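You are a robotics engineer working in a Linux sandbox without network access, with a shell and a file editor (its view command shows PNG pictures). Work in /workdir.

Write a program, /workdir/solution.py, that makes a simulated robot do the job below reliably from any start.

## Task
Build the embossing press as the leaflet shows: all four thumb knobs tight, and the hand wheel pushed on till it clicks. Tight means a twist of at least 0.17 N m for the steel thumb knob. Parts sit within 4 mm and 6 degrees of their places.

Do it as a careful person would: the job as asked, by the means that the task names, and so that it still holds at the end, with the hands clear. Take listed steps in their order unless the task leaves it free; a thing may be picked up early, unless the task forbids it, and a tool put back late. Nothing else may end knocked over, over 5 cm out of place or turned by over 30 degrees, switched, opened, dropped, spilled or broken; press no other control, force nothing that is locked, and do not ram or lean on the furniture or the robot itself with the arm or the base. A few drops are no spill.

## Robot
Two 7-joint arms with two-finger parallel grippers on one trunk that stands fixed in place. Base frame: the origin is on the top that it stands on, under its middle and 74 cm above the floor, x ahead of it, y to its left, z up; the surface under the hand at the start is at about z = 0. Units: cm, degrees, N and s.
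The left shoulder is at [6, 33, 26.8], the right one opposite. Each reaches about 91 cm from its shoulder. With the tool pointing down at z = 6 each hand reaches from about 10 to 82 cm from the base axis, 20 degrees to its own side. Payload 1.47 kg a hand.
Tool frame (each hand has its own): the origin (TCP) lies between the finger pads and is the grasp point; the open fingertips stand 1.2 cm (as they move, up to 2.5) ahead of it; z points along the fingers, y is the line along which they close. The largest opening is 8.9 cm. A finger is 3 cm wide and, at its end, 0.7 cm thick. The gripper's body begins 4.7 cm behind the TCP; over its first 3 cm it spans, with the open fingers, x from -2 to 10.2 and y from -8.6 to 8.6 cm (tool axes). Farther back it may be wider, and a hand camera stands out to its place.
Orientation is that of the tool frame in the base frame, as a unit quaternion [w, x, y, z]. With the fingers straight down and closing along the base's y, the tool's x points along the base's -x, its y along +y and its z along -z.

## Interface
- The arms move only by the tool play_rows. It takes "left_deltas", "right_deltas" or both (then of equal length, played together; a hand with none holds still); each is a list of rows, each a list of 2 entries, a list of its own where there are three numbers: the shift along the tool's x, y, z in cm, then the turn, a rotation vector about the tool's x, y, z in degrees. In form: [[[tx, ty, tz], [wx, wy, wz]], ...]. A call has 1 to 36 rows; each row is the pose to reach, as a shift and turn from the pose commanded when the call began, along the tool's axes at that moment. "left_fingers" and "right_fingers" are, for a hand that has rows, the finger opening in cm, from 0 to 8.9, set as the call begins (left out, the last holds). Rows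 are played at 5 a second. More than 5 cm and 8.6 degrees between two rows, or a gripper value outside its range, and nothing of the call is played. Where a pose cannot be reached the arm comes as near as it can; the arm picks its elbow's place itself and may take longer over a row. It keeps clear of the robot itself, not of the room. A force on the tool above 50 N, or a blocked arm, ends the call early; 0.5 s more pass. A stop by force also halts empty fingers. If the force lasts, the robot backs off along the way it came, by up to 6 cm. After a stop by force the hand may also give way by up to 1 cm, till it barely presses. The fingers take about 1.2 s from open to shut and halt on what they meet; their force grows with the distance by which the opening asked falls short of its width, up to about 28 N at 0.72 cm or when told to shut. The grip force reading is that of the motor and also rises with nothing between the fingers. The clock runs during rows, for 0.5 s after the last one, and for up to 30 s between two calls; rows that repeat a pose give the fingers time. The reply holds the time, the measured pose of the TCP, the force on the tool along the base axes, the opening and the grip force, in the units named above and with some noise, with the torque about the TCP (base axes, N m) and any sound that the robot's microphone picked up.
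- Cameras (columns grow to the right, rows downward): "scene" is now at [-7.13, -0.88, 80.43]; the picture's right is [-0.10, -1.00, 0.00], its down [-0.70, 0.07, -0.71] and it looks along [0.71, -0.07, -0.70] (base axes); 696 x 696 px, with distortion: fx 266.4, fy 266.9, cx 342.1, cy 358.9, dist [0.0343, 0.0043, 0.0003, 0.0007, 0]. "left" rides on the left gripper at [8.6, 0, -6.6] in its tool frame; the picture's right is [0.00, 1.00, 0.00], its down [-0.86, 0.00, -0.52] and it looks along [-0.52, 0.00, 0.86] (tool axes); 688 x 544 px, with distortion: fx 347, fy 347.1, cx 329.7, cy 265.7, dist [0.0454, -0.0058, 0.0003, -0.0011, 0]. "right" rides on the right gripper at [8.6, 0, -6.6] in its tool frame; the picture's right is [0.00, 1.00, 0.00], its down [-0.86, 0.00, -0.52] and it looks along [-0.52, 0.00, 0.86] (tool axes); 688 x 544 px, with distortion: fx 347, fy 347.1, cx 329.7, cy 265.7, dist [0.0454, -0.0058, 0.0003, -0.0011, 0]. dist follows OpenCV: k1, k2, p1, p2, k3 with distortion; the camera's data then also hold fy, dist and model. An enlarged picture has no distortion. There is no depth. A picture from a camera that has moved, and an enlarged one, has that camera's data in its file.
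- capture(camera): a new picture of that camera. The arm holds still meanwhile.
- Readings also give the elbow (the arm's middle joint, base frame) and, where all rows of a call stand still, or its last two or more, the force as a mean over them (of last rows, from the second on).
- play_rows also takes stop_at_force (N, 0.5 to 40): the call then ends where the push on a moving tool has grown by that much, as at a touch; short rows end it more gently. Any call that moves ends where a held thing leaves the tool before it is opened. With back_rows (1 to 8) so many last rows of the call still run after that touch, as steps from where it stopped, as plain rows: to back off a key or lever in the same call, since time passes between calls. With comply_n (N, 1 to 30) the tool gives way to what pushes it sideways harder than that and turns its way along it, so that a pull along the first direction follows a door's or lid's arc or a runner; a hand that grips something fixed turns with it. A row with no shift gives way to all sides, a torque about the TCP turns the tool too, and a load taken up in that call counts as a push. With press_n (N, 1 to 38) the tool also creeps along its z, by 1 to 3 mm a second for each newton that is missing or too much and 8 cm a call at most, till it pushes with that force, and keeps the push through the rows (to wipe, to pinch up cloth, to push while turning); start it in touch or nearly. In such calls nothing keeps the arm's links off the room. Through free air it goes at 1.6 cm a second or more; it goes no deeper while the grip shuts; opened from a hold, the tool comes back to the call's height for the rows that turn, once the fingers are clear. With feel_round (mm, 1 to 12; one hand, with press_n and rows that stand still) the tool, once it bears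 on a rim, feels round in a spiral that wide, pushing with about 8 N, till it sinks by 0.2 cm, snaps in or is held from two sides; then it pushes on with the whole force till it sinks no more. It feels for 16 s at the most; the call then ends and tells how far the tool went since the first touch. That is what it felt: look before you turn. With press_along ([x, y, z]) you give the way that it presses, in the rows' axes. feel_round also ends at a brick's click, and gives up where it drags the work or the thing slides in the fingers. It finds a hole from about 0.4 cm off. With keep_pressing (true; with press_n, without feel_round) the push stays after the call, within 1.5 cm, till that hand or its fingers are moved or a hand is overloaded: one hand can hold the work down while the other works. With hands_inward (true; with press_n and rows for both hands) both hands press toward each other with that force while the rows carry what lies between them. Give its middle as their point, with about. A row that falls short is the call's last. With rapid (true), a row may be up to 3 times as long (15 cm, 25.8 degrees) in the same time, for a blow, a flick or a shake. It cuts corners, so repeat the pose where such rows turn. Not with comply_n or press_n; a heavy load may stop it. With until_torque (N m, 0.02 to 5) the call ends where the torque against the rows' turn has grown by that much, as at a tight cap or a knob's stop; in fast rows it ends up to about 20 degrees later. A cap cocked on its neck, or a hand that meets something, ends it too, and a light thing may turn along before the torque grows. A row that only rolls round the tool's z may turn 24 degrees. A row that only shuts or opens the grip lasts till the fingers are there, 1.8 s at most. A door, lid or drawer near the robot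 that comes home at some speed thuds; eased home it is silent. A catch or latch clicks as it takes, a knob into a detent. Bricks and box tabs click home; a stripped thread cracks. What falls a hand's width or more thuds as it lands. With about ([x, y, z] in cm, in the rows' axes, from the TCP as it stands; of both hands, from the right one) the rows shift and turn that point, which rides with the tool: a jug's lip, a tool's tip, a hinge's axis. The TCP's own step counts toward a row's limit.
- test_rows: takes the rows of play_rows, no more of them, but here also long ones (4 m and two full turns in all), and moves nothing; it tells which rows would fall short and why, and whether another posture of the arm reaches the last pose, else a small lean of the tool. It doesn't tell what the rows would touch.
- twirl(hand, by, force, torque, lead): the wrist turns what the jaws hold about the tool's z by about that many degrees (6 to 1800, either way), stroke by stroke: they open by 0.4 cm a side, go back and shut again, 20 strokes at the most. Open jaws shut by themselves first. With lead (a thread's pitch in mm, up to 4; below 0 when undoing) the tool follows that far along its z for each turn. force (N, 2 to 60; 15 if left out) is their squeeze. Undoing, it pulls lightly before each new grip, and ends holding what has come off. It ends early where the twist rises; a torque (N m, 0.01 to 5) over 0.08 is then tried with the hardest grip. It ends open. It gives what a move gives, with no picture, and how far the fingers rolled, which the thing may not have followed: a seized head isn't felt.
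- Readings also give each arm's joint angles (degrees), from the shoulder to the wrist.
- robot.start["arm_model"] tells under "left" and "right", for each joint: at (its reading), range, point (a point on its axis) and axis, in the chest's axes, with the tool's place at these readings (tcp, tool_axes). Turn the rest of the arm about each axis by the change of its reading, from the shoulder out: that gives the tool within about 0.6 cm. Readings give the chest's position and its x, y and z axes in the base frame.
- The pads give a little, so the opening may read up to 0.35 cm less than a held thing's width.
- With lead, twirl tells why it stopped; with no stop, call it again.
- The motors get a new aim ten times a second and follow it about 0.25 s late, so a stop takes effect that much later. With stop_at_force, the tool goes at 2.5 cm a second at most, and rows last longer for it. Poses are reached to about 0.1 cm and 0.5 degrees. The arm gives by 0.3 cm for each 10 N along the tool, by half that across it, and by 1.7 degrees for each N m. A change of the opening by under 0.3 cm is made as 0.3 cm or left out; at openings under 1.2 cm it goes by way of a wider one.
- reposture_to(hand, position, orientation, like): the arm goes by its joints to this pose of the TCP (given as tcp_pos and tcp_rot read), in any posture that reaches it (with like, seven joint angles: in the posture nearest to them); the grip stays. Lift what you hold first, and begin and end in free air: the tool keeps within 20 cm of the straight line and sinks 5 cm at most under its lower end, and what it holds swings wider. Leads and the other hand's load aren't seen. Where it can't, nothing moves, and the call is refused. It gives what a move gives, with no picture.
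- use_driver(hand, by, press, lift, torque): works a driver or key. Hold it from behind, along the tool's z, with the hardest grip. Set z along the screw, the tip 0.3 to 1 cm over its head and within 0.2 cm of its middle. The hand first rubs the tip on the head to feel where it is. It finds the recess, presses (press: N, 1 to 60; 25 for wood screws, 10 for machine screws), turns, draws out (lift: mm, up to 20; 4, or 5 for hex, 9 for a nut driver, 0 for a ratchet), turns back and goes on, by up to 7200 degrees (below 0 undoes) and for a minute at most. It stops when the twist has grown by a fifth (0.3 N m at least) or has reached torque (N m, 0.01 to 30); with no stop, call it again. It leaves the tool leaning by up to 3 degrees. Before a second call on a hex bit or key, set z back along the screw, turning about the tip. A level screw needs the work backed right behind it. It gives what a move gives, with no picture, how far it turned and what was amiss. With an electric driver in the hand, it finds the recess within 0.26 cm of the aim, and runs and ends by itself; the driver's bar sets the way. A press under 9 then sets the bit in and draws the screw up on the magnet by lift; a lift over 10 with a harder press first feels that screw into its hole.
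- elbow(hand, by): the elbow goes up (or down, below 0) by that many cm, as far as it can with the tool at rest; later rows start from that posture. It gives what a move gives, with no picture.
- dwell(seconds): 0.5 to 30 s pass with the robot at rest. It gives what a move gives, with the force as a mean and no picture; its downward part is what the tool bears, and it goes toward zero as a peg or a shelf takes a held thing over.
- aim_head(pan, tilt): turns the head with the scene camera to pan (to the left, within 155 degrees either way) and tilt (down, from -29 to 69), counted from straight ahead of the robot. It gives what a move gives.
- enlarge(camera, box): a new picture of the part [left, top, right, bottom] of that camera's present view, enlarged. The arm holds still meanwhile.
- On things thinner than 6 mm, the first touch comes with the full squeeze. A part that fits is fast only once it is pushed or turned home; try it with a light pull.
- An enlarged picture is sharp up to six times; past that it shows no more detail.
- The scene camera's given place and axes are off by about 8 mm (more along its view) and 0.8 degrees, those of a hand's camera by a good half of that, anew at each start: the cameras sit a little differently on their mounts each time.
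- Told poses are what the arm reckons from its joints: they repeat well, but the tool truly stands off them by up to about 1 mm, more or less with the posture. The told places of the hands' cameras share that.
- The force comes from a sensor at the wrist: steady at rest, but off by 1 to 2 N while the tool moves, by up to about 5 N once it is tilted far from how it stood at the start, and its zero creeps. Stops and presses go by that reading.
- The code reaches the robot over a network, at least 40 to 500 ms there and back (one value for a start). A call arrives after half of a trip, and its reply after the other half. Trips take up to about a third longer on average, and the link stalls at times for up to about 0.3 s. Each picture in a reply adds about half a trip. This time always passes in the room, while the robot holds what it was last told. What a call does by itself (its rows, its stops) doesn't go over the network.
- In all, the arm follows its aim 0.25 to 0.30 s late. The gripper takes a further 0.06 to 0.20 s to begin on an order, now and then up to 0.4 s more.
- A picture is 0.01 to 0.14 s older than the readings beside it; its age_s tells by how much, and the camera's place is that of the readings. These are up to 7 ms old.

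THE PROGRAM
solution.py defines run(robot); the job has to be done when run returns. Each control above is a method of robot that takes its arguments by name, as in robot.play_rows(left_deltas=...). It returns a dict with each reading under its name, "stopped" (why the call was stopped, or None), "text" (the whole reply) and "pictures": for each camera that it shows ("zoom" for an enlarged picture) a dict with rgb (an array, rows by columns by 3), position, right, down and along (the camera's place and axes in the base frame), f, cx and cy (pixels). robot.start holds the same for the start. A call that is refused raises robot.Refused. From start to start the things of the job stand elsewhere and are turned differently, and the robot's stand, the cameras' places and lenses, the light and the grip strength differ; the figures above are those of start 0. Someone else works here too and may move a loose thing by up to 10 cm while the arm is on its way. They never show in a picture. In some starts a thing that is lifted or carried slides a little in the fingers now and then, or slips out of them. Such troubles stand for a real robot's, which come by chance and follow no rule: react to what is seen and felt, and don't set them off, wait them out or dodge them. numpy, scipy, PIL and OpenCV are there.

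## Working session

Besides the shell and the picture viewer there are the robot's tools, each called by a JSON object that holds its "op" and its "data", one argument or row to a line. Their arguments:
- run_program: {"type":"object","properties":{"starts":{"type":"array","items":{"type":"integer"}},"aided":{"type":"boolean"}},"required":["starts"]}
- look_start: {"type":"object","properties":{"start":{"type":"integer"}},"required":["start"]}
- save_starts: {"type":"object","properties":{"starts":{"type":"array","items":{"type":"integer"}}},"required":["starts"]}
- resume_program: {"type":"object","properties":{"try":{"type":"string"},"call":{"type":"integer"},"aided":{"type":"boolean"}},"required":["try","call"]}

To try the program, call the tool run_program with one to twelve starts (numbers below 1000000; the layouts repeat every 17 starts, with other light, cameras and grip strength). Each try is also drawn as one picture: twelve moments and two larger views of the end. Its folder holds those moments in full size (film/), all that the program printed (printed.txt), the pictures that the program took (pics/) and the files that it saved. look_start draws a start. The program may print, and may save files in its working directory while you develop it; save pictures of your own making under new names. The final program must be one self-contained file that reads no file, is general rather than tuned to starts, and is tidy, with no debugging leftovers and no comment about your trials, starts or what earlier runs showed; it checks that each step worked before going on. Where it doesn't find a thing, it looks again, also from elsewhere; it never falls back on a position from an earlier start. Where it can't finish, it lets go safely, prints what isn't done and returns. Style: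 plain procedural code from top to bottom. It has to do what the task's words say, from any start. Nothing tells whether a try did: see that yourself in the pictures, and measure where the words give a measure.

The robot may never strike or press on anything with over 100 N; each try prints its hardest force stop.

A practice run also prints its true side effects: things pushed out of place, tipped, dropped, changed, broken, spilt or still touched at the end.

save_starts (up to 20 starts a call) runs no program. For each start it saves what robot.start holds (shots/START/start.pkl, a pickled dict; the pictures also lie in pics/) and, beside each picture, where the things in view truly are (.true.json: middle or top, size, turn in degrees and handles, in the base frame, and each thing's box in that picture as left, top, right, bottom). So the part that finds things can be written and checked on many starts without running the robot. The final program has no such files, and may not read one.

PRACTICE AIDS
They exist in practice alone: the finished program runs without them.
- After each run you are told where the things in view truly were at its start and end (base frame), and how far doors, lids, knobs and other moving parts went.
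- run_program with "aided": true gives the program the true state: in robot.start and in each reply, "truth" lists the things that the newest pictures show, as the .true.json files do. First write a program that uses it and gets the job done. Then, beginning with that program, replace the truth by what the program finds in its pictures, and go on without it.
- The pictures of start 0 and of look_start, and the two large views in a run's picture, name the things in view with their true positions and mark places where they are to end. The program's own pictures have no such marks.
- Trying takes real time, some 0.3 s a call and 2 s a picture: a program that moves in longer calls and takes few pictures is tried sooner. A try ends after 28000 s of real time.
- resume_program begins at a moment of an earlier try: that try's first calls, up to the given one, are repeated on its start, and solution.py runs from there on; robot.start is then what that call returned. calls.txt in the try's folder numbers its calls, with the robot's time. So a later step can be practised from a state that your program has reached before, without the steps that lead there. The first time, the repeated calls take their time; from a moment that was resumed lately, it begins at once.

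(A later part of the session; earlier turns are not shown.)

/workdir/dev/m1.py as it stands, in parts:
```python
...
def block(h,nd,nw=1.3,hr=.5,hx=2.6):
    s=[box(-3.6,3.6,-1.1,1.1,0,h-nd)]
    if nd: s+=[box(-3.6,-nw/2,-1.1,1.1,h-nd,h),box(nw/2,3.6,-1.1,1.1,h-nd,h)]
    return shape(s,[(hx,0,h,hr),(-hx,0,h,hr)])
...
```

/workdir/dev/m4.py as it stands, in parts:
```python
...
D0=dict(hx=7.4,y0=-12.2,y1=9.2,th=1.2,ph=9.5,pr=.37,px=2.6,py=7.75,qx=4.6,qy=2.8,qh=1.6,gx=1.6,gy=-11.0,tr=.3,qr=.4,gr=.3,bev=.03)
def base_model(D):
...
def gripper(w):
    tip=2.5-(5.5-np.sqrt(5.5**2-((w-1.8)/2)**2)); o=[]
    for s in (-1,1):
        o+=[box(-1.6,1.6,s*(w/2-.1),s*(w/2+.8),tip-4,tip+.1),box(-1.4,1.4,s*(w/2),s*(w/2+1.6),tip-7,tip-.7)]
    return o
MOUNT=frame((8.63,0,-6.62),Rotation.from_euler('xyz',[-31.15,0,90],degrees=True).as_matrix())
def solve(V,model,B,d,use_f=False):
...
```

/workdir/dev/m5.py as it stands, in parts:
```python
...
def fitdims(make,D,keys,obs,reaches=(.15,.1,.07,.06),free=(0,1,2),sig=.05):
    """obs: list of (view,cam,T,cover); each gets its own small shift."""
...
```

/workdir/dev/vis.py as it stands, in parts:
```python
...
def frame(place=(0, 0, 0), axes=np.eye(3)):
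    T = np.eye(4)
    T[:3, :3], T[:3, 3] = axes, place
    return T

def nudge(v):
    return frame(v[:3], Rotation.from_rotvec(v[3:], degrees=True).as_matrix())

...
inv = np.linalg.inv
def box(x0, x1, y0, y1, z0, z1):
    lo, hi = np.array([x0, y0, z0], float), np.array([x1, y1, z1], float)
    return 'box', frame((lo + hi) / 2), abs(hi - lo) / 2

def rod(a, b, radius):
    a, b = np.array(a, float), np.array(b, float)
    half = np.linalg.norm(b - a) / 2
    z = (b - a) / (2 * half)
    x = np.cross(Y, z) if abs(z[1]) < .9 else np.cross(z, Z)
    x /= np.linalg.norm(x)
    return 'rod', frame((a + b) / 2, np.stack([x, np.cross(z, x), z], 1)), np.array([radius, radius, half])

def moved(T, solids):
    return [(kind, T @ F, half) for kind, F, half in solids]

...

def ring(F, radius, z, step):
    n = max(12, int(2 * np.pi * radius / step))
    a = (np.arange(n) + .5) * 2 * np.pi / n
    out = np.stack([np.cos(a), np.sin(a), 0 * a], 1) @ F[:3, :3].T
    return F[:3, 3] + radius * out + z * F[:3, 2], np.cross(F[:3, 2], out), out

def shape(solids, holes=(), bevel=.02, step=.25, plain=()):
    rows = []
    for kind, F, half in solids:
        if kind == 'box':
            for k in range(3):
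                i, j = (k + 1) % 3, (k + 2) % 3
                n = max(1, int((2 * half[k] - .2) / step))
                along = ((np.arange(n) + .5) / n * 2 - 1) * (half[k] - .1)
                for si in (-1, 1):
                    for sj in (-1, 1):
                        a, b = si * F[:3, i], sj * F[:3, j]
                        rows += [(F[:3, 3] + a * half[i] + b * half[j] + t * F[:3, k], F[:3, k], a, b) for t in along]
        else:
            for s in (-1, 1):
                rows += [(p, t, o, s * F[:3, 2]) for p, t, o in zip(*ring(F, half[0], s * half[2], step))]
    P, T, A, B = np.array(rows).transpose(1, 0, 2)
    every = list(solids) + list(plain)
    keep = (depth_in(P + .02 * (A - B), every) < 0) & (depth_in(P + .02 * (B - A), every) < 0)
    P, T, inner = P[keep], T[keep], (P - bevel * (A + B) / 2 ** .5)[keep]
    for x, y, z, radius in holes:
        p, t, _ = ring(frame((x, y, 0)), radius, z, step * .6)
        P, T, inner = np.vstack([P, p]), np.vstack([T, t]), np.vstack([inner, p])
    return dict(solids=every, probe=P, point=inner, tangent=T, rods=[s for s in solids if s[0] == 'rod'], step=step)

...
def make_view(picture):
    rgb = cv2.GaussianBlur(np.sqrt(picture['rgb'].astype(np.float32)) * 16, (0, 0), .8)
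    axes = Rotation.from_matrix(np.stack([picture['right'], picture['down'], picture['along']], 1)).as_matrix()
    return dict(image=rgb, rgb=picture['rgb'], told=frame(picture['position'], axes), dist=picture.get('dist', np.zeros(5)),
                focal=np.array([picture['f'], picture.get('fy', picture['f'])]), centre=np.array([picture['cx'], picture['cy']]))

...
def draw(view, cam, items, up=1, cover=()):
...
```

View /workdir/v/a.png

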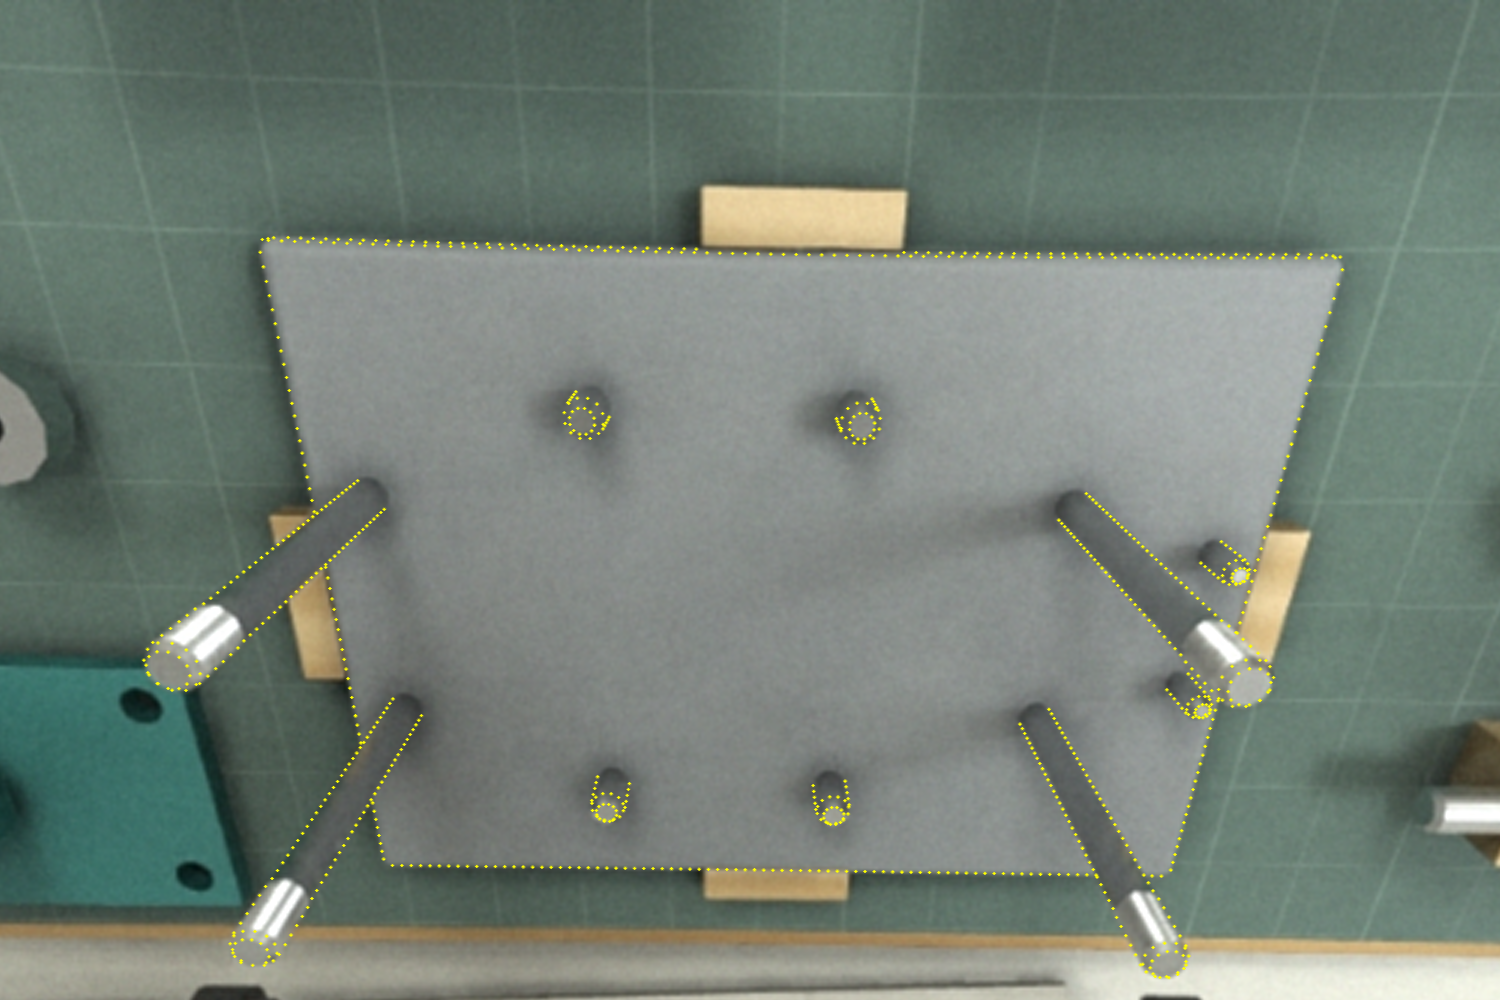

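```bash
cd /workdir/dev; python3 - <<'EOF'
import re
s=open('vis.py').read()
s=s.replace('''def ring(F, radius, z, step):
    n = max(12, int(2 * np.pi * radius / step))
    a = (np.arange(n) + .5) * 2 * np.pi / n
    out = np.stack([np.cos(a), np.sin(a), 0 * a], 1) @ F[:3, :3].T
    return F[:3, 3] + radius * out + z * F[:3, 2], np.cross(F[:3, 2], out), out
''','''def ring(F, radius, z, step, lobe=0.):
    n = max(12, int(2 * np.pi * radius / step))
    a = (np.arange(n) + .5) * 2 * np.pi / n
    out = np.stack([np.cos(a), np.sin(a), 0 * a], 1) @ F[:3, :3].T
    r = (radius + lobe * np.cos(12 * a))[:, None]
    along = r * np.cross(F[:3, 2], out) - 12 * lobe * np.sin(12 * a)[:, None] * out
    return F[:3, 3] + r * out + z * F[:3, 2], along / np.linalg.norm(along, axis=1)[:, None], out
''')
s=s.replace('''    for x, y, z, radius in holes:
        p, t, _ = ring(frame((x, y, 0)), radius, z, step * .6)
''','''    for x, y, z, radius, *lobe in holes:
        p, t, _ = ring(frame((x, y, 0)), radius, z, step * .6, *lobe)
''')
s=s.replace('''    P, T, A, B = np.array(rows).transpose(1, 0, 2)''','''    P, T, A, B = np.array(rows).reshape(-1, 4, 3).transpose(1, 0, 2)''')
open('vis.py','w').write(s)
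EOF
cat > m6.py <<'EOF'
from m5 import *
import m1,m2
D1=dict(hx=7.5,y0=-12.3,y1=9.2,th=1.0,ph=9.7,pr=.39,px=2.6,py=7.8,qx=4.6,qy=2.8,qh=1.8,gx=1.6,gy=-11.1,tr=.3,qr=.4,gr=.3,bev=.05)
model=base_model(D1); obs=[]
for st,off in ((4,-10),(9,10),(3,0)):
    P=pickle.load(open(f'/workdir/runs/007_start{st}/pics.pkl','rb')); VV={p[0]:make_view(p[2]) for p in P}
    for h in ('left','right'):
        V=[VV[f'{h}_cal{k}'] for k in (0,1,3,4,5,7,8)]
        x,T,C,res=solve(V,model,frame((41.6,3.1+off,2.5)),np.zeros(6),use_f=(h=='right'))
        print(st,h,'d',x[:6],'base',T[:3,3],round(np.degrees(np.arctan2(T[1,0],T[0,0])),2),'res',res.round(3),'f',x[-1].round(4))
        if h=='left': obs+=[(v,c,T,moved(v['told']@inv(MOUNT),gripper(8.9))) for v,c in zip(V,C)]
fitdims(base_model,D1,[k for k in D0 if k!='bev'],obs)
def O(names,T): return [(m2.V[n],m2.V[n]['cam'],T,moved(m2.V[n]['told']@inv(MOUNT),gripper(8.9))) for n in names]
ims=[]
def show(make,D,sh,obs,i=0):
    v,c,T,cov=obs[i]; ims.append(cv2.resize(draw(v,c,[(make(D),T@nudge(sh[i]))],1,cov),(688,544)))
def wheel(D): return shape([rod((0,0,0),(0,0,D['z0']),D['hub'])],[(0,0,D['z0'],D['r'],D['l']),(0,0,D['z1'],D['r'],D['l'])],plain=[rod((0,0,D['z0']),(0,0,D['z1']),D['r']-D['l'])])
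o=O(['far_wheel','side_wheel','side2_wheel','near_wheel'],frame((55,38.5,1.5))); D=dict(z0=.9,z1=2.4,hub=1.5,r=2.72,l=.12)
D,sh=fitdims(wheel,D,list(D),o,reaches=(.4,.3,.2,.1,.06,.05),free=(0,1,2,5)); show(wheel,D,sh,o,2); print(sh)
def kn(D): return shape([],[(0,0,D['z0'],D['r'],.02),(0,0,D['z1'],D['r'],.02),(0,0,D['z1'],D['h'])],plain=[rod((0,0,D['z0']),(0,0,D['z1']),D['r']-.03)])
o=O(['far_knob','near_knob'],frame((45.5,29.7,1.5))); D=dict(z0=.6,z1=1.7,r=1.22,h=.42)
D,sh=fitdims(kn,D,['z0','r','h'],o,reaches=(.3,.2,.1,.06,.05)); show(kn,D,sh,o,1)
def roller(D): return shape([rod((0,-D['l'],0),(0,D['l'],0),D['r']),rod((0,-9.2,0),(0,D['e'],0),D['s']),rod((0,D['g0'],0),(0,D['g1'],0),D['g'])],bevel=.04)
for nm,x,e in (('steel',44.1,8.8),('rubber',37.1,10.4)):
    o=O(['rnear_gears','rnear_ends','rnearA','rnearB','r270_gears'],frame((x,-24.55,3.9))); D=dict(l=6.5,r=1.4,s=.6,e=e,g0=-10.1,g1=-9.2,g=1.85)
    D,sh=fitdims(roller,D,list(D),o,reaches=(.3,.2,.1,.06,.05)); show(roller,D,sh,o,4 if nm=='steel' else 1)
def tab(D): return shape([box(-2.8,2.8,-5.8,5.8,D['z0'],D['z1']),box(-D['rx'],D['rx'],-D['ry'],D['ry'],0,D['z0'])]+[box(-D['ax'],D['ax'],s*D['a0'],s*D['a1'],D['z1'],4.4) for s in (-1,1)])
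o=O(['far_table','farB','farC'],frame((57,9.5,1.5)))+O(['rnear_table','rnearB','rnearC'],frame((57,-5.5,1.5))); D=dict(z0=3.1,z1=3.5,rx=1.0,ry=4,ax=2.35,a0=5.15,a1=5.75)
D,sh=fitdims(tab,D,list(D),o,reaches=(.3,.2,.1,.06,.05)); show(tab,D,sh,o,3)
def br(D): return shape([box(-3.6,3.6,-8.9,8.9,0,D['t']),box(-D['hx'],D['hx'],-D['hy'],D['hy'],D['t'],3.4)],[(a*2.6,b*D['y'],D['t'],D['h']) for a in (-1,1) for b in (-1,1)])
o=O(['far_bridge','farA','farB','near'],frame((36,25.5,1.5))); D=dict(t=.8,hx=.8,hy=4,y=7.8,h=.5)
D,sh=fitdims(br,D,list(D),o,reaches=(.3,.2,.1,.06,.05)); show(br,D,sh,o,0)
for h,y in ((2.6,20.5),(3.4,26.5)):
    def bl(D): return block(D['h'],D['nd'],D['nw'],D['hr'],D['hx'])
    o=O(['far_blocks2','side2_blocks','near_blocks'],frame((55,y,1.5))); D=dict(h=h,nd=1.2,nw=1.3,hr=.5,hx=2.6)
    D,sh=fitdims(bl,D,list(D),o,reaches=(.2,.1,.06,.05))
cv2.imwrite('/workdir/v/a.png',np.vstack([np.hstack(ims[:3]),np.hstack(ims[3:6])])[...,::-1])
EOF
time python3 m6.py
```

```text
4 left d [ 0.3   0.2  -0.73  0.23  0.31 -0.85] base [41.6  -6.75  2.55] 0.12 res 0.023 f 0.0
4 right d [ 0.42 -0.27 -0.54  0.43  0.04 -0.37] base [41.49 -6.79  2.54] 0.08 res 0.022 f 0.0043
9 left d [-0.06 -0.09 -0.17 -0.03 -0.57 -0.17] base [41.63 13.08  2.57] 0.13 res 0.023 f 0.0
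9 right d [-0.41 -0.13 -0.27  0.13  0.02 -0.36] base [41.45 13.16  2.52] 0.23 res 0.026 f 0.0042
3 left d [-0.19 -0.16 -0.64  0.24  0.35 -0.13] base [41.49  3.23  2.57] -0.03 res 0.024 f 0.0
3 right d [ 0.08  0.19  0.24 -0.47  0.42  0.32] base [41.51  3.21  2.59] -0.29 res 0.022 f 0.0024
{'hx': 7.503, 'y0': -12.313, 'y1': 9.204, 'th': 1.099, 'ph': 9.609, 'pr': 0.386, 'px': 2.598, 'py': 7.796, 'qx': 4.589, 'qy': 2.802, 'qh': 1.705, 'gx': 1.601, 'gy': -11.12, 'tr': 0.29, 'qr': 0.415, 'gr': 0.294} res 0.0198 shift [-0.  0.  0.] [0.   0.   0.01]
{'z0': 0.884, 'z1': 2.343, 'hub': 1.374, 'r': 2.766, 'l': 0.116} res 0.0092 shift [ 0.03 -0.01  0.  ] [0.05 0.05 0.07]
[[ 0.   -0.   -0.    0.    0.   -0.  ]
 [ 0.06 -0.07 -0.07  0.    0.    0.01]
 [ 0.09  0.06  0.11  0.    0.    0.01]
 [-0.03 -0.02 -0.03  0.    0.    0.  ]]
{'z0': 0.624, 'r': 1.225, 'h': 0.426} res 0.0111 shift [ 0.08 -0.04  0.04] [0.09 0.01 0.04]
{'l': 6.492, 'r': 1.383, 's': 0.555, 'e': 8.739, 'g0': -10.067, 'g1': -9.093, 'g': 1.785} res 0.0158 shift [ 0.02 -0.    0.  ] [0.01 0.02 0.01]
{'l': 6.555, 'r': 1.394, 's': 0.567, 'e': 10.286, 'g0': -10.091, 'g1': -9.134, 'g': 1.82} res 0.0109 shift [ 0.05  0.02 -0.  ] [0.01 0.01 0.02]
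{'z0': 3.394, 'z1': 3.413, 'rx': 1.002, 'ry': 4.014, 'ax': 2.376, 'a0': 5.219, 'a1': 5.813} res 0.0139 shift [ 0.   -0.02  0.  ] [0.03 0.05 0.04]
{'t': 0.779, 'hx': 0.939, 'hy': 3.868, 'y': 7.821, 'h': 0.459} res 0.0114 shift [ 0.05 -0.01  0.02] [0.07 0.02 0.03]
{'h': 2.731, 'nd': 1.19, 'nw': 1.214, 'hr': 0.489, 'hx': 2.587} res 0.0103 shift [ 0.03 -0.06  0.01] [0.02 0.01 0.06]
{'h': 3.42, 'nd': 1.211, 'nw': 1.234, 'hr': 0.484, 'hx': 2.602} res 0.0137 shift [ 0.05 -0.04  0.03] [0.05 0.02 0.06]
real	0m26.480s
user	0m43.585s
sys	0m0.563s
```

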